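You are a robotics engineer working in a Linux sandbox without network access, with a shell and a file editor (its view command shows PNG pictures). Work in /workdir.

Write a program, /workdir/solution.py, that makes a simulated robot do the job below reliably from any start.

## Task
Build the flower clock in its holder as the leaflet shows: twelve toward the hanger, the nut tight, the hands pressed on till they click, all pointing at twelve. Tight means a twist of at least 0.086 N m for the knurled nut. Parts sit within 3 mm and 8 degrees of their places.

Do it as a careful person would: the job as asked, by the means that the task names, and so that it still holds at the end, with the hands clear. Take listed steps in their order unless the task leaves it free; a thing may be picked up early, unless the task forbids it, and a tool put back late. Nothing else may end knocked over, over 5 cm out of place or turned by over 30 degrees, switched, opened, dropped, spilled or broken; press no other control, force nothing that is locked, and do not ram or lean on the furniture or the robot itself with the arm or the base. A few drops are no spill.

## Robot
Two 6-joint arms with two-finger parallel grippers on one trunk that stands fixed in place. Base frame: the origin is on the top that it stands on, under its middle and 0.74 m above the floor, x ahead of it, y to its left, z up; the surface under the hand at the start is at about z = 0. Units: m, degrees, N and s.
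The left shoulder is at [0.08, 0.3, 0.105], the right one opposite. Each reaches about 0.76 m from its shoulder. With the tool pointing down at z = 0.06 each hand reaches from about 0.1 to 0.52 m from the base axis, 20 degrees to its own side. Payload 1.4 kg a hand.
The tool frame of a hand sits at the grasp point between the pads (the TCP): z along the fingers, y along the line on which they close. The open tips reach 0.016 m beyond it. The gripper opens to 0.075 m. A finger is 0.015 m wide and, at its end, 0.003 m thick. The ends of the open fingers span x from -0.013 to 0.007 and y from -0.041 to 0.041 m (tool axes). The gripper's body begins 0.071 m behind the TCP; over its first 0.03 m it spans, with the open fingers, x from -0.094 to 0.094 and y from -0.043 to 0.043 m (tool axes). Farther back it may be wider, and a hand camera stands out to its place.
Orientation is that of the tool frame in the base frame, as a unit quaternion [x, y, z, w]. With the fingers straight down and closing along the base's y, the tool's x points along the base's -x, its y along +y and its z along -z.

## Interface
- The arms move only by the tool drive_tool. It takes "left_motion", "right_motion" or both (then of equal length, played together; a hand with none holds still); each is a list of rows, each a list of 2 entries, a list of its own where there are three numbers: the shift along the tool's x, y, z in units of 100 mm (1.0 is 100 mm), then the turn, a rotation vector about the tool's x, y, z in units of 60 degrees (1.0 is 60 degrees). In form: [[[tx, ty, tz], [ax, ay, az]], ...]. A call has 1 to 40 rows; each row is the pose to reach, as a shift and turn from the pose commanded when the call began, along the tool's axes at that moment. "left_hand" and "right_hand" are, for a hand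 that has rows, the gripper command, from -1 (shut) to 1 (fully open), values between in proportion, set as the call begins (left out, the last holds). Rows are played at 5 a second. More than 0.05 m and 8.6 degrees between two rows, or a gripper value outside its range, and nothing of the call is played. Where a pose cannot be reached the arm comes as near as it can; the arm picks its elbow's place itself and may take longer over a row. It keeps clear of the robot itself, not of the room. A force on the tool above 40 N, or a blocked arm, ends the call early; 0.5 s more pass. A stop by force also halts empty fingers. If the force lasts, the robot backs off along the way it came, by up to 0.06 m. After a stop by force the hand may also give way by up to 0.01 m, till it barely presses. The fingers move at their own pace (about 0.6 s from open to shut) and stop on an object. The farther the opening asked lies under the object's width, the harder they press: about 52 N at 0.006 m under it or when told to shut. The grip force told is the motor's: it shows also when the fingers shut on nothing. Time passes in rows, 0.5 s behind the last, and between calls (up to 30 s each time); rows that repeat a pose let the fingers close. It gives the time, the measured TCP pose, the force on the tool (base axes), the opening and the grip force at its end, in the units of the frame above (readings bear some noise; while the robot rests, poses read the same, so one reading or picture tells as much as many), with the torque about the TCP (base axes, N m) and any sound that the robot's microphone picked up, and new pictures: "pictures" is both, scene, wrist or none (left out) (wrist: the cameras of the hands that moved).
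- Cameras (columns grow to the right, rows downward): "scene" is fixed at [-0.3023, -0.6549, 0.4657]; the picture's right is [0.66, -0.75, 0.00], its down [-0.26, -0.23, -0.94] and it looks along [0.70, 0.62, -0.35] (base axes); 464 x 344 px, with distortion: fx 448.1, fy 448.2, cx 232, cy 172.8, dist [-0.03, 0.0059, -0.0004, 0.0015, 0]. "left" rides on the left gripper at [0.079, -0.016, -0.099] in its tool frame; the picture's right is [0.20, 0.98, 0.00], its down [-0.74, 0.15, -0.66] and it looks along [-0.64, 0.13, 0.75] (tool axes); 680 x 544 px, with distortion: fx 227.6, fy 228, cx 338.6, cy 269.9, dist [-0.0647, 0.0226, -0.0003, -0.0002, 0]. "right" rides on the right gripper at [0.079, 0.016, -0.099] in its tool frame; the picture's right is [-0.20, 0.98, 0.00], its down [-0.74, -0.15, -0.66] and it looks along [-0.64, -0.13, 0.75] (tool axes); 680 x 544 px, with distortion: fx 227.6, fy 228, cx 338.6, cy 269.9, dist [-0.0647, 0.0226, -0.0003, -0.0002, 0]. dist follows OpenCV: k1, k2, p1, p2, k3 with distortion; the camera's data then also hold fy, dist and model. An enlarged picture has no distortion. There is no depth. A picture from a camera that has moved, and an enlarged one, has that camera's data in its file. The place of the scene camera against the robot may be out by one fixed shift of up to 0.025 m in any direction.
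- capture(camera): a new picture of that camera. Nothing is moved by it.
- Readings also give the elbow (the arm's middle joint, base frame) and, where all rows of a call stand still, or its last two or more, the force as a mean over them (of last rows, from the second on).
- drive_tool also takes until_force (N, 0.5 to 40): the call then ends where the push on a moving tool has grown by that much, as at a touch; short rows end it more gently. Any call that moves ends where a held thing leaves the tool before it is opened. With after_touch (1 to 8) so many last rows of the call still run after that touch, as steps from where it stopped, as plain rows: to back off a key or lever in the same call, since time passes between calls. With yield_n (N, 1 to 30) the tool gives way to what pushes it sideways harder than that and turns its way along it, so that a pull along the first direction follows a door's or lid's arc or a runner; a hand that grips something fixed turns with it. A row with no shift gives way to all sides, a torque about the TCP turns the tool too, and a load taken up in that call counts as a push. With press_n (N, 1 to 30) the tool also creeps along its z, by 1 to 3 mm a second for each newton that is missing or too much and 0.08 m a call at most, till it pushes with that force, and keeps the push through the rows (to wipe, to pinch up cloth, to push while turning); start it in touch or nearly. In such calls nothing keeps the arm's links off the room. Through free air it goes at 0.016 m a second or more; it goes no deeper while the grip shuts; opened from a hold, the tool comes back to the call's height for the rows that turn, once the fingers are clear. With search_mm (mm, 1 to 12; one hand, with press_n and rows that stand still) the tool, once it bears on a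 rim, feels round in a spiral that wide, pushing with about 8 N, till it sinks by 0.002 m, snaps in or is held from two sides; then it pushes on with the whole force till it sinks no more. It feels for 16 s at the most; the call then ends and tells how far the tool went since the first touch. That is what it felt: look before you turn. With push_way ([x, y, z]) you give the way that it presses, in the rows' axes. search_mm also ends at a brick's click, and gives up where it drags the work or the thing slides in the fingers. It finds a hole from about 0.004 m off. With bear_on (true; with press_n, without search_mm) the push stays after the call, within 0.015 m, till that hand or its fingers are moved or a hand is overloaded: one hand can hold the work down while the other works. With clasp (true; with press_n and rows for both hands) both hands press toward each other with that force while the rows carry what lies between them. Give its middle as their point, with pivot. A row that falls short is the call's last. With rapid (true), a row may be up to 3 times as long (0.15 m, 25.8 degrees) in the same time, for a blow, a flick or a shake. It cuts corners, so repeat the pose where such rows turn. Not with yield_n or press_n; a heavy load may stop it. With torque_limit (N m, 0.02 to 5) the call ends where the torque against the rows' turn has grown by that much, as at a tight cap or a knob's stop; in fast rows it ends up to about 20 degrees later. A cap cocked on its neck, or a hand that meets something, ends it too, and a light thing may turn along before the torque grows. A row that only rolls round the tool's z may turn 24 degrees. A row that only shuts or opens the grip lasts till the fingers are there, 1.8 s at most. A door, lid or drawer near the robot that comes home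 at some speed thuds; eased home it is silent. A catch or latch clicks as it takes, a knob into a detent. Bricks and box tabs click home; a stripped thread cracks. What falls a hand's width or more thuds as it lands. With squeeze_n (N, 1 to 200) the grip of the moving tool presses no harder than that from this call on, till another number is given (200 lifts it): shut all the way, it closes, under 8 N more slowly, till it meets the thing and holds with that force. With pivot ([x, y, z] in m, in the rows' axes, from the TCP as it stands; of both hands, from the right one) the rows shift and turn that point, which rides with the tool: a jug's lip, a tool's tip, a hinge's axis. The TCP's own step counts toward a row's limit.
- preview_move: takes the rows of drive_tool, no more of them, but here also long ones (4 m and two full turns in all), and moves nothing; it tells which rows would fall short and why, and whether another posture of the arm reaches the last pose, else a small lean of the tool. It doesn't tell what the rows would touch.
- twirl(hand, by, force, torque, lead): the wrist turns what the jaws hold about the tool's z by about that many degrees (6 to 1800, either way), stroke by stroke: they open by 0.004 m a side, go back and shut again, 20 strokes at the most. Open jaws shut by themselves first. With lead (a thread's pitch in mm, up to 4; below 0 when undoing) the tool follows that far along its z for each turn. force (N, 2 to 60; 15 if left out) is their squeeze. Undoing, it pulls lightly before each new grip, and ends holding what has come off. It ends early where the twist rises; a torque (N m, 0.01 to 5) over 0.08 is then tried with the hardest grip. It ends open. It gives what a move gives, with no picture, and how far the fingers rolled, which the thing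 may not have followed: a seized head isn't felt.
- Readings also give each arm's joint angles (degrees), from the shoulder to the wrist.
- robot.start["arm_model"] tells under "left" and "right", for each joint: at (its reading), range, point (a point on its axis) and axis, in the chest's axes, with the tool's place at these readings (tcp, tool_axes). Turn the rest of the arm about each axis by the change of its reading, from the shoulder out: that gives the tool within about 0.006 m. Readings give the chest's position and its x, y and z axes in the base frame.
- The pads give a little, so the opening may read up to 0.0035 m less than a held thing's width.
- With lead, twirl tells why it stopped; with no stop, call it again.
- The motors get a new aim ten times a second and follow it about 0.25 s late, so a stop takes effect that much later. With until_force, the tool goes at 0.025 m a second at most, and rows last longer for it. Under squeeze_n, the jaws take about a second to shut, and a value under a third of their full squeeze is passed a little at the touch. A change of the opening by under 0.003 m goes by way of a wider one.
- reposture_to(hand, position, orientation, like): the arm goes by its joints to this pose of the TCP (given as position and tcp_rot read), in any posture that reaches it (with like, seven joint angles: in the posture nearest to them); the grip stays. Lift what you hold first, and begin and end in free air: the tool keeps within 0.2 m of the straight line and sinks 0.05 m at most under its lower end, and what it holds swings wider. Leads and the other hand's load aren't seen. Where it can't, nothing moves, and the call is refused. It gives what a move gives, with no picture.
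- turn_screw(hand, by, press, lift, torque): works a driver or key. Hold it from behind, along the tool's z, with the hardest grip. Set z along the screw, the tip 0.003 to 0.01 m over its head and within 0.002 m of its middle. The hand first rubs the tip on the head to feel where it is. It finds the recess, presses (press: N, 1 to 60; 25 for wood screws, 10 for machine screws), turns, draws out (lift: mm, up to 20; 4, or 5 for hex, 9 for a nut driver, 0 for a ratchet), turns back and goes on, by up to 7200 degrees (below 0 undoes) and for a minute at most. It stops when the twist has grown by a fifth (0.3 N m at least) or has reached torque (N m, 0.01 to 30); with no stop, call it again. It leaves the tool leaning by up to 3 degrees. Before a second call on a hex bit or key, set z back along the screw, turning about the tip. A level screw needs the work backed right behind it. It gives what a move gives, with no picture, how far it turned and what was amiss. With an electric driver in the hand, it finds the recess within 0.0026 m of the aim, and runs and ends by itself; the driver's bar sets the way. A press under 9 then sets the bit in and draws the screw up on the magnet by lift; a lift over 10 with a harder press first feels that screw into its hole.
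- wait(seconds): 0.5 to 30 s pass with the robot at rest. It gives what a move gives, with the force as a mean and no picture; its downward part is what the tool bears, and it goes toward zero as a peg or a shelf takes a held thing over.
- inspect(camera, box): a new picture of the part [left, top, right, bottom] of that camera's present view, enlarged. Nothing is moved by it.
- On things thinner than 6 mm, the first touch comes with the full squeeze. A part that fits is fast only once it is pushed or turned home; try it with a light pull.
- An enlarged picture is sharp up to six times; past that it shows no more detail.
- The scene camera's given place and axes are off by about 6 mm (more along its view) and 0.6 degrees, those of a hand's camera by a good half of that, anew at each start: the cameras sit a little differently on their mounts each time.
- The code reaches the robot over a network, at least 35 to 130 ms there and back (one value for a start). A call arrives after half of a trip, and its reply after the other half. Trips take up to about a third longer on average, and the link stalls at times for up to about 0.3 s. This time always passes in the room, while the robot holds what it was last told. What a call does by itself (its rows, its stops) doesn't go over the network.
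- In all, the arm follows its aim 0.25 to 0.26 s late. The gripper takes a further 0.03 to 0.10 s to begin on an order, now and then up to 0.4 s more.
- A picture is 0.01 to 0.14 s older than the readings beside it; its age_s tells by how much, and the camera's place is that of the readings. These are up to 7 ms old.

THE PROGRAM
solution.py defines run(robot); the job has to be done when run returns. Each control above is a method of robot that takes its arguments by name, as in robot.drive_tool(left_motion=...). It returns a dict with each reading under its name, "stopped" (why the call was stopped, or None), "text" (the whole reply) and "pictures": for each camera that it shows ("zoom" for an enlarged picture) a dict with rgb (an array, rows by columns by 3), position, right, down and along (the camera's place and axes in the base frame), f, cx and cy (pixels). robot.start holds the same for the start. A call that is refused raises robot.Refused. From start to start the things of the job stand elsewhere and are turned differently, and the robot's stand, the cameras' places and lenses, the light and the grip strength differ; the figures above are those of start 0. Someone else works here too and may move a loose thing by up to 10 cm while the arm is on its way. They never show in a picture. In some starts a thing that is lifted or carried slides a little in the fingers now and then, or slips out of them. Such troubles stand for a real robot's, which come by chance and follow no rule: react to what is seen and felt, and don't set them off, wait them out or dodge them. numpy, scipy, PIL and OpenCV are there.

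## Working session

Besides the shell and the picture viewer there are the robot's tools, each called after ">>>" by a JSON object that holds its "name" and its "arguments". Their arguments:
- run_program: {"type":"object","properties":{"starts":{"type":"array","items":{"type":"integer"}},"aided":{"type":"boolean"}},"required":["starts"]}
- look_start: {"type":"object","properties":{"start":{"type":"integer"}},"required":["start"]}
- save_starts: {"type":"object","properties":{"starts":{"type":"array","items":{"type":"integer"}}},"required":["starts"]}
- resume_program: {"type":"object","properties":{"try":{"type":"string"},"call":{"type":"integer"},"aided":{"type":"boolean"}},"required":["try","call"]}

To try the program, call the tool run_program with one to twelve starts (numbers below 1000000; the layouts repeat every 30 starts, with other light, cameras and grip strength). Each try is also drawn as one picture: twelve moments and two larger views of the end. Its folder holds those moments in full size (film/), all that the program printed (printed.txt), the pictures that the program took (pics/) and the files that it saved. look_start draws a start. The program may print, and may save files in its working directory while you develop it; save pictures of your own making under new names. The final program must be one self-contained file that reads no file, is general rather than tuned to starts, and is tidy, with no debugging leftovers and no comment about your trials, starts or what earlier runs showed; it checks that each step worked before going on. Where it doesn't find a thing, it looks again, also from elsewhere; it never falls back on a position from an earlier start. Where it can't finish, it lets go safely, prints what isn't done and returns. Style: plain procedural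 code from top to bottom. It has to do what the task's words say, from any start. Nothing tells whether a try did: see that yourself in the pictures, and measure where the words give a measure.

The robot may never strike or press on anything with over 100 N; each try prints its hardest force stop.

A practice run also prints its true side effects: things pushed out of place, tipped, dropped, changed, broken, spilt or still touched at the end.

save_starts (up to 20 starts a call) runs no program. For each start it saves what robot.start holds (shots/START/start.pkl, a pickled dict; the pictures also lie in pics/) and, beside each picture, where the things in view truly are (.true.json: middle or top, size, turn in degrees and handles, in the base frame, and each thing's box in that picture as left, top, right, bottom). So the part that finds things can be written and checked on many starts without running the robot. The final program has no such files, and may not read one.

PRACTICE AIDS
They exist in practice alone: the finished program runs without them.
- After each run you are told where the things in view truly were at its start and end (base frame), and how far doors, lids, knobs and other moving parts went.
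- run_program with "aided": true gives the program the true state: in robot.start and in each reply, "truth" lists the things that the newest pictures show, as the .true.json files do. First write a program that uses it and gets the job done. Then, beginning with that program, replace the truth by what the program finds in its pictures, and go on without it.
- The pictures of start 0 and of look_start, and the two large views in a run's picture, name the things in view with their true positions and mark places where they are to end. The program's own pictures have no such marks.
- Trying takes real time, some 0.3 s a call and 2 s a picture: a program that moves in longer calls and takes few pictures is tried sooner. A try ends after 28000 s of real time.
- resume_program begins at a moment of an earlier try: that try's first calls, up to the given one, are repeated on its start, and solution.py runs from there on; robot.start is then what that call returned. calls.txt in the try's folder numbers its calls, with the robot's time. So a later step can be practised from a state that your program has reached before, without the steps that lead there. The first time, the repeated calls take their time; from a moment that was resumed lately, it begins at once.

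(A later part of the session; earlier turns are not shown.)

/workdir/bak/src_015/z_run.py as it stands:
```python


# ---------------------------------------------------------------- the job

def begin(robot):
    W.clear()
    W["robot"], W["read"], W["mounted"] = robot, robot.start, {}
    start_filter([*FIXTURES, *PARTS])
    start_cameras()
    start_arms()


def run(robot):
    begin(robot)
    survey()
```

```bash
cd /workdir && cat src/f_tasks.py src/z_run.py
```

```text
# ---------------------------------------------------------------- looking around

BOARD_OF = {"left": "dial board", "right": "hands board"}
# Where a hand goes to look: heading of the arm toward the middle, distance from its foot, turn of the hand toward the middle
LOOKOUTS = [(0, 0.21, 0), (40, 0.25, 10), (-30, 0.21, -10), (55, 0.27, 35), (20, 0.27, 0), (65, 0.33, 0), (-60, 0.22, -10)]


def park(hand):
    if np.abs(read_joints(hand) - parked(hand)).max() > 6:
        travel(hand, parked(hand))


def see_fixtures(picture):
    for name in (*FIXTURES, "flowered dial"):
        if name in W["things"] and W["things"][name]["on"] not in SIDE:
            see(picture, name, 0.55)


def look_out(hand, spot):
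    if spot[0] > 45:
        park(OTHER[hand])
    travel(hand, posture(hand, *spot), FULL_OPENING)
    picture = wide_picture(hand)
    find_mount(hand, picture)
    see_fixtures(picture)
    return picture


def survey():
    """Finds the boards, the holder and, if it shows, the spacer."""
    for hand in SIDE:
        find_mount(hand, prepared(hand, W["lens"][hand]))
    for turn, spot in enumerate(LOOKOUTS):
        for hand in SIDE:
            wanted = [name for name in (BOARD_OF[hand], "holder") if name not in W["things"]]
            if turn < 2 or wanted or not W["mounted"][hand]:
                picture = look_out(hand, spot)
                for name in wanted:
                    find_fixture(picture, name)
                if turn and SPACER not in W["things"] and all(name in W["things"] for name in FIXTURES):
                    find_loose(picture, SPACER)
    missing = [name for name in FIXTURES if name not in W["things"]] + [f"{hand} fingers" for hand in SIDE if not W["mounted"][hand]]
    if missing:
        raise Unfinished("not found: " + ", ".join(missing))


def look_for(picture, name):
    """Looks for a part on its peg, on the shaft and lying about."""
    hand, board = picture["hand"], PARTS[name][4]
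    if board and in_view(picture, thing_pose(board)[:3, 3]) and not see(picture, board, 0.4):
        find_fixture(picture, board)
    pins = [(board, apply(thing_pose(board), peg_pose(name)[:3, 3]))] if board else []
    pins += [("movement", seat_pose(name, 0, rest_height(name))[:3, 3])] * (name in W["taken"])
    return any(in_view(picture, place) and find_near(hand, name, place, on) for on, place in pins) or find_loose(picture, name)


def search(name):
    """Looks around for a part that isn't where it was thought to be, first near its last place."""
    place = W["last place"].pop(name, np.array([0.25, -0.1, 0])) * [1, 1, 0]
    hands = sorted(SIDE, key=lambda hand: np.linalg.norm(place - arm_base(hand)))
    for hand in hands:
        spot = watching_joints(hand, place + [0, 0, ground(place[None])[0]], 0.22, True)
        if spot is not None:
            park(OTHER[hand])
            travel(hand, spot, FULL_OPENING)
            picture = wide_picture(hand)
            see_fixtures(picture)
            if look_for(picture, name):
                return
    for hand in hands:
        park(OTHER[hand])
        if any(look_for(look_out(hand, spot), name) for spot in LOOKOUTS):
            return
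    raise Unfinished(f"the {name} is nowhere to be seen")


SLIDE = spread(2.5, 2.5, 8, 8)  # how far a part may have shifted unnoticed


def study(hand, name, wide=True, also=()):
    """Looks closely at a part; tells whether it was found."""
    if wide:
        picture = wide_picture(hand)
        see_fixtures(picture)
        see(picture, name)
    middle = apply(thing_pose(name), SURFACE[name].mean(0))
    picture = close_picture(hand, middle, np.ptp(SURFACE[name], axis=0).max() + 0.06)
    for other in also:
        see(picture, other)
    return see(picture, name, slack=SLIDE)


def study_shaft(hand, name, wide=True):
    """Looks closely at the shaft and at a part over it or on it; tells whether the part was found."""
    if wide:
        see_fixtures(wide_picture(hand))
    picture = close_picture(hand, seat_pose(name, 0, 0.08)[:3, 3], 0.09)
    see(picture, "movement")
    return see(picture, name, slack=SLIDE)


# ---------------------------------------------------------------- taking and fitting parts

SQUEEZE = 20


def in_hand(hand, name):
    return inv(tool_pose(hand)) @ thing_pose(name)


def on_shaft(name):
    """A part's pose in the movement's frame."""
    return inv(thing_pose("movement")) @ thing_pose(name)


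def off_axis(name):
    return np.linalg.norm(on_shaft(name)[:2, 3])


def entry_height(name):
    """The top of the step of the shaft on which a part sits."""
    return SHAFT[1 + list(POINTER).index(name), 2] if name in POINTER else SHAFT[0, 2]


def rest_height(name):
    """Where a part comes to lie when it is put on."""
    return THREAD_START if name == NUT else SEAT[name]


def sits(name, height):
    T = on_shaft(name)
    straight = is_round(name) or name == DIAL or abs(yaw_of(T)) < 4.5
    return off_axis(name) < 2.5 * MM and abs(T[2, 3] - height) < 2 * MM and tilt_of(T) < 5 and straight


def clicked():
    return W["heard"].rfind("snap") > W["heard"].rfind("pop")


def take(name, hand, grip):
    """Grips a part from above and lifts it."""
    rise = max(0.02, SHAFT_TIP + 0.01 - on_shaft(name)[2, 3]) if W["things"][name]["on"] == "movement" else 0.02
    park(OTHER[hand])
    travel(hand, needed_joints(hand, lifted(thing_pose(name) @ grip, rise + 0.015)), 2 * RADIUS[name] + 0.014)
    for height, step in ((HEIGHT[name] + 0.004, 0.008), (MM, 0.004)):
        if not study(hand, name):
            lose(name, "is not where it was")
        move(hand, lifted(thing_pose(name) @ grip, height), step)
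    study(hand, name, False)
    trim(hand, inv(grip)[:3, 3], thing_pose(name)[:3, 3], 0.8 * MM, 0.6 * MM, 8)
    ease(hand)
    set_opening(hand, 0, SQUEEZE)
    doubt(name, spread(0.4, 0.15, 1.5, 2))
    if not holds(hand, name):
        set_opening(hand, 2 * RADIUS[name] + 0.014)
        move(hand, lifted(tool_pose(hand), rise))
        lose(name, "was missed by the fingers")
    study(hand, name, False)
    hand_over(name, hand)
    W["taken"].add(name)
    move(hand, lifted(tool_pose(hand), rise), 0.005)
    doubt(name, spread(0.15, 0.15, 1.5, 1))
    study(hand, name, False)


def set_down(hand, name, T):
    """Lays the part in the hand on the table."""
    travel(hand, needed_joints(hand, lifted(T, 0.025) @ inv(in_hand(hand, name))))
    see_fixtures(wide_picture(hand))
    move(hand, lifted(T, 5 * MM) @ inv(in_hand(hand, name)), 0.006)
    sink(hand, in_hand(hand, name)[:3, 3], -3 * MM, 1.5)
    ease(hand)
    suppose(name, None, pose(thing_pose(name)[:3, 3] * [1, 1, 0], rz(yaw_of(thing_pose(name)))), spread(3, 0.3, 1.5, 4))
    set_opening(hand, 2 * RADIUS[name] + 0.014)
    move(hand, lifted(tool_pose(hand), 0.03))


def pick(name):
    """Takes a part with a grip that serves for putting it on; gives the hand that holds it."""
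    if name not in W["things"]:
        search(name)
    for to_clock in (True, False, True):
        choice = choose_top_grip(name, thing_pose(name), to_clock)
        if choice:
            _, hand, yaw, lean = choice
            grip = top_grip(name, yaw, lean)
            spot = None if to_clock else free_spot(hand, name, grip)
            if to_clock or spot is not None:
                take(name, hand, grip)
                if to_clock:
                    return hand
                set_down(hand, name, spot)
    raise Unfinished(f"there is no way to grip the {name}")


def centre(hand, name, tolerance, tries):
    """Brings the hole of the part in the hand to where the shoulder will lower it onto its step of the shaft."""
    hole = in_hand(hand, name)[:3, 3]
    fall = point_jacobian(hand, read_joints(hand), hole)[:3, SHOULDER]
    goal = seat_pose(name, 0, entry_height(name))[:3, 3] + fall / fall[2] * (on_shaft(name)[2, 3] - entry_height(name))
    trim(hand, hole, goal, tolerance, 5 * MM, tries)


def lower(hand, name, height, push=3.0):
    return sink(hand, in_hand(hand, name)[:3, 3], seat_pose(name, 0, height)[2, 3], push)


def work_down(hand, name, height, push=3.0):
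    """Lowers the part in the hand onto its step of the shaft, and wiggles it where it is held up on the step's edge."""
    for size in (1.5 * MM, 3 * MM, 0):
        if lower(hand, name, height, push) or clicked() or on_shaft(name)[2, 3] < entry_height(name) - 2 * MM or not size:
            return
        wiggle(hand, in_hand(hand, name)[:3, 3], size)


def thread(hand, name, yaw):
    """Brings the part in the hand down the shaft, onto its own step."""
    entry, top = entry_height(name), SHAFT_TIP + 0.012

    def start():
        return above(hand, seat_pose(name, yaw, entry) @ inv(in_hand(hand, name)), top - entry)

    travel(hand, start())
    for _ in range(4):
        for _ in range(3):
            study_shaft(hand, name)
            if np.abs(start() - read_joints(hand)).max() < 2.5 and off_axis(name) < 5 * MM:
                break
            glide(hand, [start()], 0.006)
        centre(hand, name, 0.7 * MM, 6)
        lower(hand, name, entry + 4 * MM)
        study_shaft(hand, name)
        centre(hand, name, 0.35 * MM, 5)
        work_down(hand, name, max(entry - 3 * MM, rest_height(name)))
        doubt(name, spread(0.15, 0.3, 1.5, 0.5))
        found = study_shaft(hand, name, False)
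        if clicked() or found and on_shaft(name)[2, 3] < entry - 1.5 * MM and off_axis(name) < 2 * MM:
            return
        move(hand, lifted(tool_pose(hand), top - on_shaft(name)[2, 3]), 0.005)
    raise Unfinished(f"the {name} won't go onto the shaft")


def let_go(hand, name):
    """Leaves a part on the clock; tells whether it sits as it should."""
    ease(hand)
    turn = yaw_of(on_shaft(name))
    suppose(name, "movement", pose((0, 0, rest_height(name)), rz(turn)), spread(0.3, 0.7, 1.5, 3))
    set_opening(hand, 2 * RADIUS[name] + 0.014)
    move(hand, lifted(tool_pose(hand), SHAFT_TIP + 0.012 - min(rest_height(name), 0.085)))
    if not study(hand, name, also=["movement"]):
        lose(name, "is not on its seat")
    return sits(name, rest_height(name))


def fit_ring(name):
    hand = pick(name)
    yaw = best_placing(hand, name, inv(in_hand(hand, name)))[2]
    thread(hand, name, yaw)
    if rest_height(name) < 0.065:
        move(hand, seat_pose(name, yaw, SEAT[name] + 5 * MM) @ inv(in_hand(hand, name)), 0.004)
        study_shaft(hand, name, False)
    lower(hand, name, rest_height(name) + max(DIP[name], 0) * MM + 0.5 * MM, 1.5)
    return let_go(hand, name)


def fit_hand(name):
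    hand = pick(name)
    thread(hand, name, 0)
    for push in (1.5, 3, 5, 8):
        if not clicked():
            lower(hand, name, SEAT[name] - 1.5 * MM, push)
    return let_go(hand, name) and clicked()


# ---------------------------------------------------------------- the dial

def study_dial(hand):
    """Tells whether the dial and its twelve were found."""
    see_fixtures(wide_picture(hand))
    picture = close_picture(hand, thing_pose(DIAL)[:3, 3], 0.19)
    see(picture, "holder")
    see(picture, DIAL, slack=SLIDE)
    return read_dial(picture) & see(picture, DIAL)


def pinch_dial(hand, pinch):
    grip = side_grip(*pinch)
    park(OTHER[hand])
    travel(hand, needed_joints(hand, thing_pose(DIAL) @ grip @ pose((0, 0, -0.04))), pinch_opening(pinch[-1]))
    see_fixtures(wide_picture(hand))
    move(hand, thing_pose(DIAL) @ grip)
    see_fixtures(wide_picture(hand))
    trim(hand, inv(grip)[:3, 3], thing_pose(DIAL)[:3, 3], 3 * MM, 1.5 * MM)
    ease(hand)
    set_opening(hand, 0, 6)
    set_opening(hand, 0, 40)
    T = in_hand(hand, DIAL)
    up = np.array([0, np.sign(T[1, 2]), 0])
    R = cv2.Rodrigues(np.cross(T[:3, 2], up))[0] @ T[:3, :3]
    suppose(DIAL, hand, pose(T[:3, 3] * [1, 0, 1] - up * HEIGHT[DIAL] / 2, R), spread(2, 1.5, 2.5, 1.5))
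    W["taken"].add(DIAL)
    move(hand, lifted(tool_pose(hand), 0.025), 0.012)


def lay_dial(hand, pinch):
    helper = OTHER[hand]

    def aim(height):
        R = thing_pose("movement")[:3, :3] @ side_grip(*pinch)[:3, :3]
        return pose(seat_pose(DIAL, 0, height)[:3, 3] - R @ in_hand(hand, DIAL)[:3, 3], R)

    def look():
        see_fixtures(wide_picture(hand))
        see(close_picture(hand, seat_pose(DIAL, 0, 0.075)[:3, 3], 0.1), "movement")
        return study_dial(helper)

    travel(hand, needed_joints(hand, aim(SHAFT_TIP + 0.018)))
    spot = watching_joints(helper, thing_pose(DIAL)[:3, 3])
    if spot is None:
        raise Unfinished(f"the {helper} hand has no place to look from")
    travel(helper, spot, FULL_OPENING)
    for _ in range(4):
        for _ in range(4):
            if not look():
                lose(DIAL, "is not seen in the fingers")
            if off_axis(DIAL) < MM and on_shaft(DIAL)[2, 3] < SHAFT_TIP + 0.014:
                break
            trim(hand, in_hand(hand, DIAL)[:3, 3], seat_pose(DIAL, 0, SHAFT_TIP + 0.008)[:3, 3], 0.7 * MM, 4 * MM)
        lower(hand, DIAL, 0.085, 1.5)
        look()
        if off_axis(DIAL) < 2.5 * MM and on_shaft(DIAL)[2, 3] < 0.089:
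            centre(hand, DIAL, 0.4 * MM, 5)
            work_down(hand, DIAL, DIAL_RELEASE + 2 * MM, 2)
            doubt(DIAL, spread(0.5, 0.5, 1.5, 1))
            if study_dial(helper) and off_axis(DIAL) < 2.5 * MM and on_shaft(DIAL)[2, 3] < 0.0785:
                break
        move(hand, aim(SHAFT_TIP + 0.012), 0.008)
    else:
        raise Unfinished("the dial won't go onto the shaft")
    ease(hand)
    suppose(DIAL, "movement", pose((0, 0, SEAT[DIAL]), rz(yaw_of(on_shaft(DIAL)))), spread(0.4, 0.5, 1.0, 2))
    set_opening(hand, 0.01, 6)
    back = tool_pose(hand)[:3, 2] * [-1, -1, 0]
    move(hand, pose(0.04 * back / np.linalg.norm(back)) @ tool_pose(hand))
    return study_dial(helper) and sits(DIAL, SEAT[DIAL])


def fit_dial(name):
    if name not in W["things"]:
        search(name)
    choice = choose_side_grip() if W["things"][name]["on"] else None
    if choice is None:
        raise Unfinished("no way to grip the dial")
    _, hand, taking, putting = choice
    pinch_dial(hand, taking)
    return lay_dial(hand, putting)


# ---------------------------------------------------------------- turning about the shaft

NUT_OPENING, DIAL_OPENING = 0.03, 0.07


def about_shaft(heading, height):
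    """The tool straight over the shaft, with its finger tips at a height."""
    return thing_pose("movement") @ pose((0, 0, height + TIP + 0.5 * MM), downward(heading))


def choose_turner():
    """The hand that can turn farthest about the shaft, with the middle and the half width of its headings."""
    options = []
    for hand in SIDE:
        around = surroundings(hand, ["movement", *PARTS], True)
        middle = min(range(-180, 180, 5), key=lambda heading: facing_cost(hand, about_shaft(heading, 0.075)))
        for half in (90, 60, 30):
            poses = [about_shaft(middle + turn, z) for turn in range(-half, half + 1, 30) for z in (SEAT[WASHER], 0.11)]
            room = comfort(hand, poses, DIAL_OPENING, around)
            if room > 0:
                near = np.linalg.norm(thing_pose("movement")[:2, 3] - arm_base(hand)[:2])
                options.append((half / 30 + min(room, 1) - near, hand, middle, half))
    if not options:
        raise Unfinished("neither hand can stand straight over the shaft")
    return max(options)[1:]


def swing(hand, heading, height, turn=8.0, **options):
    """Turns the tool about the shaft to a heading, in rows of so many degrees; gives why it stopped early, or None."""
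    T = inv(thing_pose("movement")) @ tool_pose(hand)
    start = W["middle"] + wrap(yaw_of(T) + 180 - W["middle"])
    n = int(abs(heading - start) / (2 * turn - 2)) + 1
    ways = np.linspace([start, T[2, 3] - TIP - 0.5 * MM], [heading, height], n + 1)[1:]
    return glide(hand, [needed_joints(hand, about_shaft(*way)) for way in ways], 0.03, turn, **options)


def dial_turn(hand):
    """By how much the dial's twelve is off the hanger's line, as a hand over the shaft sees it."""
    doubt(DIAL, spread(0.1, 0, 0.2, 1))
    picture = wide_picture(hand)
    read_dial(picture)
    see_fixtures(picture)
    return yaw_of(on_shaft(DIAL))


def turn_dial(hand, middle, by, push):
    """Turns the dial with the tips of the open fingers pressed on it."""
    top = SEAT[WASHER]
    travel(hand, needed_joints(hand, about_shaft(middle - by / 2, 0.1)), DIAL_OPENING)
    dial_turn(hand)
    move(hand, about_shaft(middle - by / 2, top + 5 * MM), 0.006)
    sink(hand, np.array([0, 0, TIP]), seat_pose(DIAL, 0, top - 2 * MM)[2, 3], 1.5)
    swing(hand, middle + by / 2, top, 2.0, press_n=push)
    move(hand, about_shaft(middle + by / 2, 0.1), 0.008)
    W["things"][DIAL]["origin"] = W["things"][DIAL]["origin"] @ pose(R=rz(by * (abs(by) > 30)))


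def nut_stroke(hand, middle, half, squeeze, turn, limit):
    """One clockwise turn of the nut; tells whether the twist reached the limit."""
    height = on_shaft(NUT)[2, 3] + 2 * MM
    swing(hand, middle + half, height + MM)
    doubt(NUT, spread(0, 0.4, 0, 0))
    study_shaft(hand, NUT, False)
    height = on_shaft(NUT)[2, 3] + 2 * MM
    trim(hand, np.array([0, 0, TIP]), seat_pose(NUT, 0, height + 0.5 * MM)[:3, 3], 1.5 * MM, 1.5 * MM, 5)
    set_opening(hand, 0, squeeze)
    stopped = swing(hand, middle - half, height - PITCH * half / 180, turn, torque_limit=limit)
    ease(hand)
    set_opening(hand, NUT_OPENING)
    return stopped


# ---------------------------------------------------------------- the job

def begin(robot):
    W.clear()
    W.update({"robot": robot, "read": robot.start, "heard": "", "last place": {}, "taken": set()})
    start_filter([*FIXTURES, *PARTS])
    start_cameras()
    start_arms()


def run(robot):
    begin(robot)
    survey()
```

```bash
cd /workdir && cat dev/hooks.py dev/s1.py dev/build.py dev/ed.py dev/offlib.py dev/offplan.py dev/lg.sh dev/t_find.py dev/t_track.py dev/mont.py; ls; ls runs 2>/dev/null | tail -30
```

```text
# ======== development hooks ========
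import pickle, time, os, re, traceback
np.set_printoptions(precision=2,suppress=True,linewidth=220)
exec(open('/workdir/dev/draw.py').read())
DEV={'n':0,'pic':None,'names':[],'k':0,'stage':'','t0':time.time(),'truth':{},'data':[]}
U=np.r_[[1000]*3,[57.296]*3]
LOG=open('log.txt','a')
def log(*a): print(f"[{DEV['n']} t{W['read'].get('t',0):.0f}]",*a,flush=True,file=LOG)
_call=call
def call(control,**k):
    r=_call(control,**k); DEV['n']+=1
    for t in r.get('truth',[]) or []: DEV['truth'][t['name']]=t
    txt=r.get('text','')
    extra=[l for l in txt.splitlines() if re.search('sound|hear|click|thud|crack|reach|stop|short|clear',l,re.I)]
    if (extra and extra!=['every row is in reach']) or r.get('stopped') or control in('twirl',): log('CALL',control,r.get('stopped'),extra if control!='twirl' else txt.splitlines()[-4:])
    return r
def flush_pic():
    p=DEV['pic']
    if p is not None and DEV['names']:
        im=DEV['im']; cv2.putText(im,' '.join(DEV['names']),(3,538),0,.5,(0,255,255),1)
        cv2.imwrite(f"v{DEV['picn']:04d}.jpg",im,[1,88]); log('  pic',DEV['picn'],p['hand'][0],f"x{p['zoom']:.1f}",' '.join(DEV['names']))
    DEV['pic']=None; DEV['names']=[]
_prepared=prepared
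def prepared(hand,picture):
    flush_pic(); p=_prepared(hand,picture); DEV['pic']=p; DEV['picn']=DEV['n']; DEV['drawn']=[]
    p['state']=dict(read={k:v for k,v in W['read'].items() if k not in('pictures','text')},x=W['x'].copy(),P=W['P'].astype(np.float64).copy() if DEV.get('keep') else None,things={k:dict(v) for k,v in W['things'].items()},mount=dict(W['mount']))
    if DEV.get('keep'):
        pickle.dump({k:v for k,v in p.items() if k!='image'},open(f"p{DEV['n']:04d}.pkl",'wb'))
    return p
_sighting=sighting
def sighting(picture,name):
    r=_sighting(picture,name); DEV['shares'].append(r[0]); return r
_see=see
def see(picture,name,*a,**k):
    DEV['shares']=[]; ok=_see(picture,name,*a,**k); sh=DEV['shares']
    if (max(sh)>0 or name in PARTS) and picture is DEV['pic']:
        DEV['names'].append(f"{SHORT(name)}{'+' if ok else '-'}"+'/'.join(f'{s*100:.0f}' for s in sh)); DEV['drawn'].append(name)
        DEV['im']=overlay(picture,DEV['drawn'])
    return ok
def SHORT(n): return {'dial board':'dB','hands board':'hB','holder':'H','movement':'M'}.get(n) or (n.split()[0 if n in POINTER else 1][:4])
def rel(name,to='movement'):
    T=inv(thing_pose(to))@thing_pose(name); return f"xyz{T[:3,3]*1000} yaw{yaw_of(T):.1f} tilt{tilt_of(T):.1f}"
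def status():
    out=[]
    for h in SIDE:
        n=held_by(h)
        if n: out.append(f"{SHORT(n)} {rel(n)} inhand{in_hand(h,n)[:3,3]*1000} w{opening(h)*1000:.1f}")
    return ' '.join(out)
def traced(fn,show=lambda a,r:''):
    def f(*a,**k):
        n0=DEV['n']; r=fn(*a,**k); flush_pic()
        log(fn.__name__,*[x for x in a if isinstance(x,str)],f"({DEV['n']-n0} calls)",'->',r if isinstance(r,(bool,np.bool_,str,tuple,float,np.floating)) and 'function' not in str(r) else '',show(a,r),status()); return r
    f.__name__=fn.__name__
    return f
trim=traced(trim,lambda a,r:f"miss{(apply(tool_pose(a[0]),a[1])-a[2])*1000}")
move=traced(move,lambda a,r:f"miss{(tool_pose(a[0])[:3,3]-a[1][:3,3])*1000} rot{to_vector(inv(a[1])@tool_pose(a[0]))[3:]/DEG}")
sink=traced(sink,lambda a,r:f"dz{(apply(tool_pose(a[0]),a[1])[2]-a[2])*1000:.1f} lag{W['command'][a[0]]-read_joints(a[0])}")
for _n in 'travel choose_top_grip choose_side_grip best_placing_ find_loose find_near study_dial find_fixture set_opening study study_shaft search choose_turner dial_turn nut_stroke swing turn_dial wiggle free_spot set_down'.split():
    if _n in globals(): globals()[_n]=traced(globals()[_n])
let_go=traced(let_go,lambda a,r:rel(a[1]) if a[1] in W['things'] else '')
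def checkpoint(tag):
    import json
    flush_pic(); call('wait',seconds=0.5); S={k:v for k,v in W.items() if k!='robot'}
    pickle.dump((S,DEV['n']),open(f'ck_{tag}.pkl','wb')); log('=== CHECKPOINT',tag,'call',DEV['n'],f"real {time.time()-DEV['t0']:.0f}s")
    json.dump([W['read']['t'],list(map(float,W['read']['left_position'])),list(map(float,W['read']['right_position']))],open(f'ck_{tag}.json','w'))
    print(f"{tag}@{DEV['n']}",end=' ')
def restore(robot,path=None):
    import json,glob
    if path is None:
        r=robot.start; d=lambda v:abs(v[0]-r['t'])*0.001+np.abs(np.array(v[1])-r['left_position']).max()+np.abs(np.array(v[2])-r['right_position']).max()
        path=min(glob.glob('/workdir/runs/*/ck_*.json'),key=lambda f:d(json.load(open(f))))[:-4]+'pkl'
    S,n=pickle.load(open(path,'rb')); W.clear(); W.update(S); W['robot']=robot; DEV['n']=n
    if 'left_position' in robot.start:
        log('restored',path,'drift',*[ (np.array(robot.start[h+'_position'])-W['read'][h+'_position'])*1000 for h in SIDE]); W['read']=robot.start
    return os.path.basename(path)[3:-4]
def guarded(f):
    try: f()
    except Exception as e: flush_pic(); traceback.print_exc(file=LOG); print('EXC',repr(e))
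    flush_pic(); LOG.flush()

def tr(*names):
    out=[]
    for n in names:
        t=DEV['truth'].get(n)
        if t: out.append(f"{n}: c{np.array(t['centre'])*1000} z{t['foot_top_z']} yaw{t['yaw']} tilt{t['tilt']} "+str({k:v for k,v in t.items() if k not in('name','centre','size','yaw','tilt','foot_top_z','box')} or ''))
    log('   TRUTH',' | '.join(out))

_play=play
def play(hand,path,*a,**k):
    q0=read_joints(hand); r=_play(hand,path,*a,**k)
    with open('plays.txt','a') as f: print(DEV['n'],hand,len(path),*np.round(np.r_[q0,read_joints(hand),W['command'][hand],W['read'][hand+'_ft_force'],W['read'][hand+'_moment']],3),file=f)
    return r
def attempt(step,name):
    for k in range(3):
        try:
            W['heard']=''; ok=step(name); log('STEP',name,ok,rel(name)); tr(name)
            if ok: return
        except Mishap as m:
            log('MISHAP',m); print('MISHAP',m,end='; '); tr(name)
        print('retry',name,end='; ')
    raise Unfinished(name)
def nut_trial(variant):
    hand,middle,half=choose_turner(); W['middle']=middle
    park(OTHER[hand]); travel(hand,needed_joints(hand,about_shaft(middle,0.1)),DIAL_OPENING)
    for _ in range(3):
        t=dial_turn(hand); tr(DIAL)
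        if abs(t)<3: break
        turn_dial(hand,middle,np.clip(-t,-2*half,2*half),2)
    set_opening(hand,NUT_OPENING)
    suppose(NUT,'movement',pose((0,0,THREAD_START)),spread(0.1,0.5,0.5,1))
    move(hand,about_shaft(middle,THREAD_START+4*MM))
    def st(): log('   F',W['read'][hand+'_ft_force'],W['read'][hand+'_moment'],'q6',read_joints(hand)[5],rel(NUT))
    def show(): dial_turn(hand); st(); tr(NUT,DIAL,WASHER)
    sq,lim=variant
    low=0
    for k in range(24):
        r=nut_stroke(hand,middle,half,sq,8.0,lim); show()
        low+=on_shaft(NUT)[2,3]<SEAT[NUT]+0.5*MM
        if (r and low) or low>=3: break
    for k in range(2): nut_stroke(hand,middle,30,200,3.0,0.15); show()
    move(hand,about_shaft(middle-30,0.1))
    checkpoint('nut')
    for push in (3,7,14):
        t=dial_turn(hand); tr(NUT,DIAL,WASHER,'clock movement')
        if abs(t)<2.5: break
        turn_dial(hand,middle,-t,push)
    t=dial_turn(hand); tr(NUT,DIAL,WASHER,'clock movement')
    set_opening(hand,NUT_OPENING); move(hand,about_shaft(middle,SEAT[NUT]+5*MM))
    nut_stroke(hand,middle,30,200,3.0,0.15); show()
    move(hand,about_shaft(middle-30,0.1))
def run(robot):
    def job():
        begin(robot); seed=int(robot.start['left_position'][2]*1e4)
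        DEV['keep']=True
        survey()
        for name in (HANGER,GASKET,SPACER): attempt(fit_ring,name)
        checkpoint('spac')
        attempt(fit_dial,DIAL)
        for name in (WASHER,NUT): attempt(fit_ring,name)
        checkpoint('nuton')
        nut_trial([(20,0.1),(40,0.15)][seed%2])
        for name in POINTER: attempt(fit_hand,name)
        for h in SIDE: park(h)
        checkpoint('end')
    guarded(job)
"""python3 dev/build.py [devscript]  -> solution.py (with dev hooks + optional script), always dev/prog.py (plain)"""
import sys,glob
src=''.join(open(f).read() for f in sorted(glob.glob('/workdir/src/*.py')))
open('/workdir/dev/prog.py','w').write(src)
if len(sys.argv)>1:
    if sys.argv[1]=='final': out=src
    else:
        out=src+'\n\n'+open('/workdir/dev/hooks.py').read()
        if sys.argv[1]!='dev': out+='\n\n'+open(sys.argv[1]).read()
    compile(out,'solution.py','exec')
    open('/workdir/solution.py','w').write(out)
print('built',len(src.splitlines()),'lines')
def sub(p,a,b,n=1):
    p='/workdir/'+p; s=open(p).read(); assert a in s,(p,a); open(p,'w').write(s.replace(a,b) if n==0 else s.replace(a,b,n))
def cut(p,a,b,new):
    """replace from marker a up to (not including) marker b"""
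    p='/workdir/'+p; s=open(p).read(); i=s.index(a); j=s.index(b,i+1) if b else len(s); open(p,'w').write(s[:i]+new+s[j:])
def fn(p,name,new):
    """replace a whole top-level function"""
    import re
    p='/workdir/'+p; s=open(p).read(); i=s.index(f'def {name}(');
    assert i==0 or s[i-1]=='\n',name
    m=re.search(r'\n\n\n(?=\S)',s[i:]); j=i+m.start()+3 if m else len(s)
    new=new.strip('\n')
    open(p,'w').write(s[:i]+(new+('\n\n\n' if m else '\n') if new else '')+s[j:])
import sys,pickle,time,glob; sys.path.insert(0,'/workdir/dev')
exec(open('/workdir/dev/prog.py').read()); exec(open('/workdir/dev/draw.py').read())
from mont import mont
np.set_printoptions(precision=2,suppress=True,linewidth=200)
U=np.r_[[1000]*3,[57.296]*3]
def load(run,n):
    """state just before picture n was used"""
    if W.get('_run')!=run:
        W.clear(); W['_run']=run; W['lens']={}
        for f in sorted(glob.glob(f'/workdir/runs/{run}/p*.pkl')):
            p=pickle.load(open(f,'rb'))
            if abs(p['zoom']-1)<1e-6: W['lens'][p['hand']]=p
            if len(W['lens'])==2: break
        W['read']=p['state']['read']; W['heard']=''; W['taken']=set(); W['last place']={}
        start_filter([*FIXTURES,*PARTS]); start_arms()
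    p=pickle.load(open(f'/workdir/runs/{run}/p{n:04d}.pkl','rb')); st=p['state']
    W['read']=st['read']; W['x']=st['x'].copy(); W['P']=st['P'].astype(float); W['things']={k:dict(v) for k,v in st['things'].items()}; W['mount']=dict(st['mount'])
    return prepared(p['hand'],p)
def pics(run): return [int(f[-8:-4]) for f in sorted(glob.glob(f'/workdir/runs/{run}/p*.pkl'))]
def rect(p,T,o,ex,ey,w,h,res,grid=1):
    a,b=np.meshgrid(np.arange(w[0],w[1],res),np.arange(h[1],h[0],-res))
    P=(np.array(o)+a[...,None]*np.array(ex)+b[...,None]*np.array(ey))/1000
    u=project(p,apply(inv(camera_pose(p['hand']))@T,P)).astype(np.float32); im=cv2.remap(p['rgb'],u[...,0],u[...,1],cv2.INTER_CUBIC)[:,:,::-1].copy()
    if grid:
        for v in np.arange(np.ceil(h[0]/grid)*grid,h[1],grid):
            y=int(round((h[1]-v)/res)); big=round(v/grid)%5==0; cv2.line(im,(0,y),(14 if big else 6,y),(0,255,0),1)
            if big: cv2.putText(im,f'{v:g}',(16,y+4),0,.4,(0,255,0),1)
        for v in np.arange(np.ceil(w[0]/grid)*grid,w[1],grid):
            x=int(round((v-w[0])/res)); big=round(v/grid)%5==0; H=im.shape[0]; cv2.line(im,(x,H),(x,H-(14 if big else 6)),(0,255,0),1)
            if big: cv2.putText(im,f'{v:g}',(x-8,H-17),0,.4,(0,255,0),1)
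    return im
import sys,pickle,time; sys.path.insert(0,'/workdir/dev')
exec(open('/workdir/dev/prog.py').read())
from kin import layout
np.set_printoptions(precision=1,suppress=True,linewidth=200)
class R: pass
R.start=pickle.load(open(f'/workdir/shots/0/start.pkl','rb'))
def setup(s):
    t=layout(s); W['robot']=R; W['read']=R.start
    start_filter([*FIXTURES,*PARTS]); start_cameras()
    z=np.zeros(6)
    for n,tn in (('holder','clock holder'),('dial board',)*2,('hands board',)*2):
        suppose(n,None,pose((*t[tn]['centre'][:2],0),rz(t[tn]['yaw']+90)),z)
    suppose('movement','holder',np.eye(4),z)
    for n,row in PARTS.items():
        if row[4]: suppose(n,row[4],peg_pose(n),z)
    suppose('dial spacer',None,pose(np.array(t['dial spacer']['centre'])-[0,0,.004]),z)
if __name__=='__main__':
  for s in map(int,sys.argv[1:]):
    setup(s); out=[]; t0=time.time()
    for n in PARTS:
        if n=='flowered dial':
            o=choose_side_grip(); out.append('DIAL '+(f'{o[1][0]} {o[0]:.2f} {o[2:]}' if o else 'NONE'))
        else:
            o=choose_top_grip(n,thing_pose(n)); out.append(n.split()[0 if n in POINTER else 1][:3]+' '+(f'{o[1][0]}{o[0]:.1f}/{o[3]}' if o else 'NONE'))
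        suppose(n,'movement',pose((0,0,SEAT[n])),np.zeros(6))
    print(s,' | '.join(out),f'{time.time()-t0:.0f}s',flush=True)
#!/bin/bash
# lg.sh run from to
awk -v a=$2 -v b=$3 '{n=substr($1,2)+0; if(substr($1,1,1)=="[") ok=(n>=a&&n<=b); if(ok) print}' /workdir/runs/$1/log.txt | grep -v 'set_opening\|  File\|\^\^' | sed 's/ t[0-9]*\]/]/; s/  */ /g; s/np.float64//g; s/np.int64//g; s/ ([0-9] calls)//; s/steel //; s/rubber //; s/dial spacer/spacer/; s/brass //; s/knurled //; s/flowered //; s/ right/ R/; s/ left/ L/' | cut -c1-${4:-200}
exec(open('/workdir/dev/offlib.py').read())
from kin import layout
for run in sys.argv[1:]:
    s=int(run.split('start')[1]); tp=np.array(layout(s%30)['dial spacer']['centre'])-[0,0,.004]; out=[]; ts=[]
    for n in pics(run):
        p=load(run,n)
        if p['zoom']>1.01 or 'holder' not in W['things']: continue
        if W['things'].get(SPACER,{}).get('on'): break
        h=p['hand']; see_fixtures(p); W['things'].pop(SPACER,None)
        P=apply(inv(camera_pose(h)),tp)
        vis=in_frame(p,project(p,P),10) and P[2]>0.05 and hidden(h,tp+ring_points(.02,.008,12)).mean()<0.3
        if not vis: continue
        t0=time.time(); g=shape_guesses(p,SPACER,camera_pose(h)[:2,3],0.36,1.4*MM); g2=[T for T in g if not explained(h,SPACER,T)]; ts.append(time.time()-t0)
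        r=[i for i,T in enumerate(g2) if np.linalg.norm(T[:2,3]-tp[:2])<0.02]
        out.append(f"{n}{h[0]}:d{np.linalg.norm((tp-camera_pose(h)[:3,3])[:2])*100:.0f}:{r[0] if r else '-'}/{len(g2)}")
    print(run,' '.join(out),f'{np.mean(ts):.2f}s' if ts else '')
exec(open('/workdir/dev/offlib.py').read())
def track(run,n0,n1,name):
    """n0: the picture after the fingers closed"""
    first=True; out=[]
    ns=[n for n in pics(run) if n0-9<=n<=n1]
    ns=[n for n in ns]
    for n in ns:
        keep=None if first else (W['x'],W['P'],W['things'],W['last_seen'])
        p=load(run,n); h=p['hand']
        if first:
            suppose(name,'hands board',peg_pose(name),spread(.7,.1,.3,1.5)); first=False; W['last_seen']={s:read_joints(s) for s in SIDE}
        else: W['x'],W['P'],W['things'],W['last_seen']=keep
        fade(h,0.02)
        if p['zoom']<1.1: see_fixtures(p); continue
        if n==n0: doubt(name,spread(.5,.15,1.5,6))
        if n>n0+3: see(p,'movement'); 
        s=sighting(p,name)[0]; ok=see(p,name,slack=SLIDE)
        if n==n0: hand_over(name,h)
        if n>=n0: out.append(f"{n}:{s:.2f} {in_hand(h,name)[:3,3]*1000}"+(f"{on_shaft(name)[:3,3]*1000} t{tilt_of(on_shaft(name)):.0f}" if n>n0+3 else ''))
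    print(run,name); print('\n'.join(out))
np.set_printoptions(precision=1)
track('017_start33',638,695,'hour hand'); track('017_start36',663,735,'hour hand'); track('017_start38',766,874,'minute hand')
import sys,cv2,numpy as np
def mont(files,cols,out='/workdir/tmp/m.png',size=None):
    ims=[cv2.imread(f) if isinstance(f,str) else f for f in files]
    if size is None: size=(ims[0].shape[1],ims[0].shape[0])
    ims=[cv2.resize(i,size,interpolation=cv2.INTER_AREA) for i in ims]
    for i,f in zip(ims,files):
        if isinstance(f,str): cv2.putText(i,'/'.join(f.split('/')[-2:])[-34:-4],(3,14),0,0.45,(0,255,0),1)
    while len(ims)%cols: ims.append(np.zeros_like(ims[0]))
    cv2.imwrite(out,np.vstack([np.hstack(ims[i:i+cols]) for i in range(0,len(ims),cols)]))
if __name__=='__main__':
    a=sys.argv[1].split(':'); cols=int(a[0]); size=None
    if len(a)>1: size=(int(a[1]),int(int(a[1])*0.8))
    mont(sys.argv[2:],cols,size=size)
bak
dev
pics
runs
shots
solution.py
src
start0
tmp
008_start3
008_start4
009_start0
009_start2
010_start0
011_start0
012_start0
013_start0
014_start0
015_start0
016_start0
016_start1
016_start14
016_start2
016_start3
016_start4
016_start5
016_start9
017_start30
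017_start31
017_start32
017_start33
017_start34
017_start35
017_start36
017_start38
017_start39
017_start40
017_start43
017_start44
```

```bash
cd /workdir && cp -r src bak/src_$(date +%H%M) ; python3 dev/build.py; for r in 35 39; do echo == $r; tail -32 runs/017_start$r/log.txt | cut -c1-200; done; echo == 40; grep -n "MISHAP\|STEP\|CHECK" runs/017_start40/log.txt | cut -c1-200
```

```text
built 1948 lines
== 35
[198 t210] choose_side_grip (0 calls) -> (0.7600000000000001, 'right', (-1, 0, 114, 3), (-1, 0, 66, 3))  
[204 t238] travel left (6 calls) ->   
[206 t238] CALL preview_move None ['right hand would fall short: row 25 (row 25: joint 4 at its end (1 is at the shoulder); short by 0.029 m and 279.0 degrees; another posture of the arm reaches the l
[207 t238] CALL preview_move None ['right hand would fall short: row 23 (row 23: joint 4 at its end (1 is at the shoulder); short by 0.03 m and 265.0 degrees; another posture of the arm reaches the la
[208 t238] CALL preview_move None ['right hand would fall short: row 25 (row 25: the arm is stretched; short by 0.033 m and 301.0 degrees; another posture of the arm reaches the last pose)']
[209 t238] CALL preview_move None ['right hand would fall short: row 25 (row 25: joint 4 at its end (1 is at the shoulder); short by 0.028 m and 280.0 degrees; another posture of the arm reaches the l
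[210 t238] CALL preview_move None ['right hand would fall short: row 22 (row 22: joint 4 at its end (1 is at the shoulder); short by 0.03 m and 265.0 degrees; another posture of the arm reaches the la
[211 t238] CALL preview_move None ['right hand would fall short: row 27 (row 27: the arm is stretched; short by 0.032 m and 302.0 degrees; another posture of the arm reaches the last pose)']
[212 t238] CALL preview_move None ["right hand would fall short: row 26 (row 26: the arm can't take that pose from this posture; short by 0.03 m and 281.0 degrees; another posture of the arm reaches t
[213 t238] CALL preview_move None ['right hand would fall short: row 23 (row 23: joint 4 at its end (1 is at the shoulder); short by 0.059 m and 261.0 degrees; another posture of the arm reaches the l
Traceback (most recent call last):
  File "solution.py", line 2020, in guarded
    try: f()
         ~^^
  File "solution.py", line 2083, in job
    attempt(fit_dial,DIAL)
    ~~~~~~~^^^^^^^^^^^^^^^
  File "solution.py", line 2041, in attempt
    W['heard']=''; ok=step(name); log('STEP',name,ok,rel(name)); tr(name)
                      ~~~~^^^^^^
  File "solution.py", line 1853, in fit_dial
    pinch_dial(hand, taking)
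    ~~~~~~~~~~^^^^^^^^^^^^^^
  File "solution.py", line 1787, in pinch_dial
    travel(hand, needed_joints(hand, thing_pose(DIAL) @ grip @ pose((0, 0, -0.04))), pinch_opening(pinch[-1]))
    ~~~~~~^^^^^^^^^^^^^^^^^^^^^^^^^^^^^^^^^^^^^^^^^^^^^^^^^^^^^^^^^^^^^^^^^^^^^^^^^^^^^^^^^^^^^^^^^^^^^^^^^^^^
  File "solution.py", line 1994, in f
    n0=DEV['n']; r=fn(*a,**k); flush_pic()
                   ~~^^^^^^^^
  File "solution.py", line 1340, in travel
    raise Unfinished(f"the {hand} arm has no clear way")
<run_path>.Unfinished: the right arm has no clear way
== 39
[193 t200] travel left (3 calls) ->   
[195 t201] CALL preview_move None ['right hand would fall short: row 25 (row 25: the arm is stretched; short by 0.031 m and 293.0 degrees; another posture of the arm reaches the last pose)']
[196 t201] CALL preview_move None ["right hand would fall short: row 26 (row 26: the arm can't take that pose from this posture; short by 0.026 m and 277.0 degrees; another posture of the arm reaches 
[197 t201] CALL preview_move None ['right hand would fall short: row 23 (row 23: joint 4 at its end (1 is at the shoulder); short by 0.029 m and 258.0 degrees; another posture of the arm reaches the l
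[198 t201] CALL preview_move None ['right hand would fall short: row 25 (row 25: the arm is stretched; short by 0.031 m and 294.0 degrees; another posture of the arm reaches the last pose)']
[199 t201] CALL preview_move None ['right hand would fall short: row 25 (row 25: joint 4 at its end (1 is at the shoulder); short by 0.03 m and 274.0 degrees; another posture of the arm reaches the la
[200 t201] CALL preview_move None ['right hand would fall short: row 23 (row 23: joint 4 at its end (1 is at the shoulder); short by 0.029 m and 258.0 degrees; another posture of the arm reaches the l
[201 t201] CALL preview_move None ['right hand would fall short: row 26 (row 26: the arm is stretched; short by 0.032 m and 295.0 degrees; another posture of the arm reaches the last pose)']
[202 t201] CALL preview_move None ['right hand would fall short: row 26 (row 26: joint 4 at its end (1 is at the shoulder); short by 0.028 m and 276.0 degrees; another posture of the arm reaches the l
[203 t201] CALL preview_move None ['right hand would fall short: row 23 (row 23: joint 4 at its end (1 is at the shoulder); short by 0.058 m and 255.0 degrees; another posture of the arm reaches the l
Traceback (most recent call last):
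  File "solution.py", line 2020, in guarded
    try: f()
         ~^^
  File "solution.py", line 2083, in job
    attempt(fit_dial,DIAL)
    ~~~~~~~^^^^^^^^^^^^^^^
  File "solution.py", line 2041, in attempt
    W['heard']=''; ok=step(name); log('STEP',name,ok,rel(name)); tr(name)
                      ~~~~^^^^^^
  File "solution.py", line 1853, in fit_dial
    pinch_dial(hand, taking)
    ~~~~~~~~~~^^^^^^^^^^^^^^
  File "solution.py", line 1787, in pinch_dial
    travel(hand, needed_joints(hand, thing_pose(DIAL) @ grip @ pose((0, 0, -0.04))), pinch_opening(pinch[-1]))
    ~~~~~~^^^^^^^^^^^^^^^^^^^^^^^^^^^^^^^^^^^^^^^^^^^^^^^^^^^^^^^^^^^^^^^^^^^^^^^^^^^^^^^^^^^^^^^^^^^^^^^^^^^^
  File "solution.py", line 1994, in f
    n0=DEV['n']; r=fn(*a,**k); flush_pic()
                   ~~^^^^^^^^
  File "solution.py", line 1340, in travel
    raise Unfinished(f"the {hand} arm has no clear way")
<run_path>.Unfinished: the right arm has no clear way
== 40
58:[75 t74] STEP steel hanger True xyz[-0.03 -0.48 55.83] yaw-0.3 tilt0.1
102:[134 t129] STEP rubber gasket True xyz[ 1.28  1.24 57.5 ] yaw-105.0 tilt0.2
149:[189 t180] STEP dial spacer True xyz[-0.21 -0.05 59.27] yaw14.6 tilt0.3
151:[190 t183] === CHECKPOINT spac call 190 real 422s
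203:[262 t294] STEP flowered dial True xyz[-0.1   0.17 66.84] yaw52.2 tilt0.4
226:[287 t329] MISHAP the brass washer slipped out of the fingers
267:[326 t380] MISHAP the brass washer is not where it was
284:[343 t417] MISHAP the brass washer is not where it was
```

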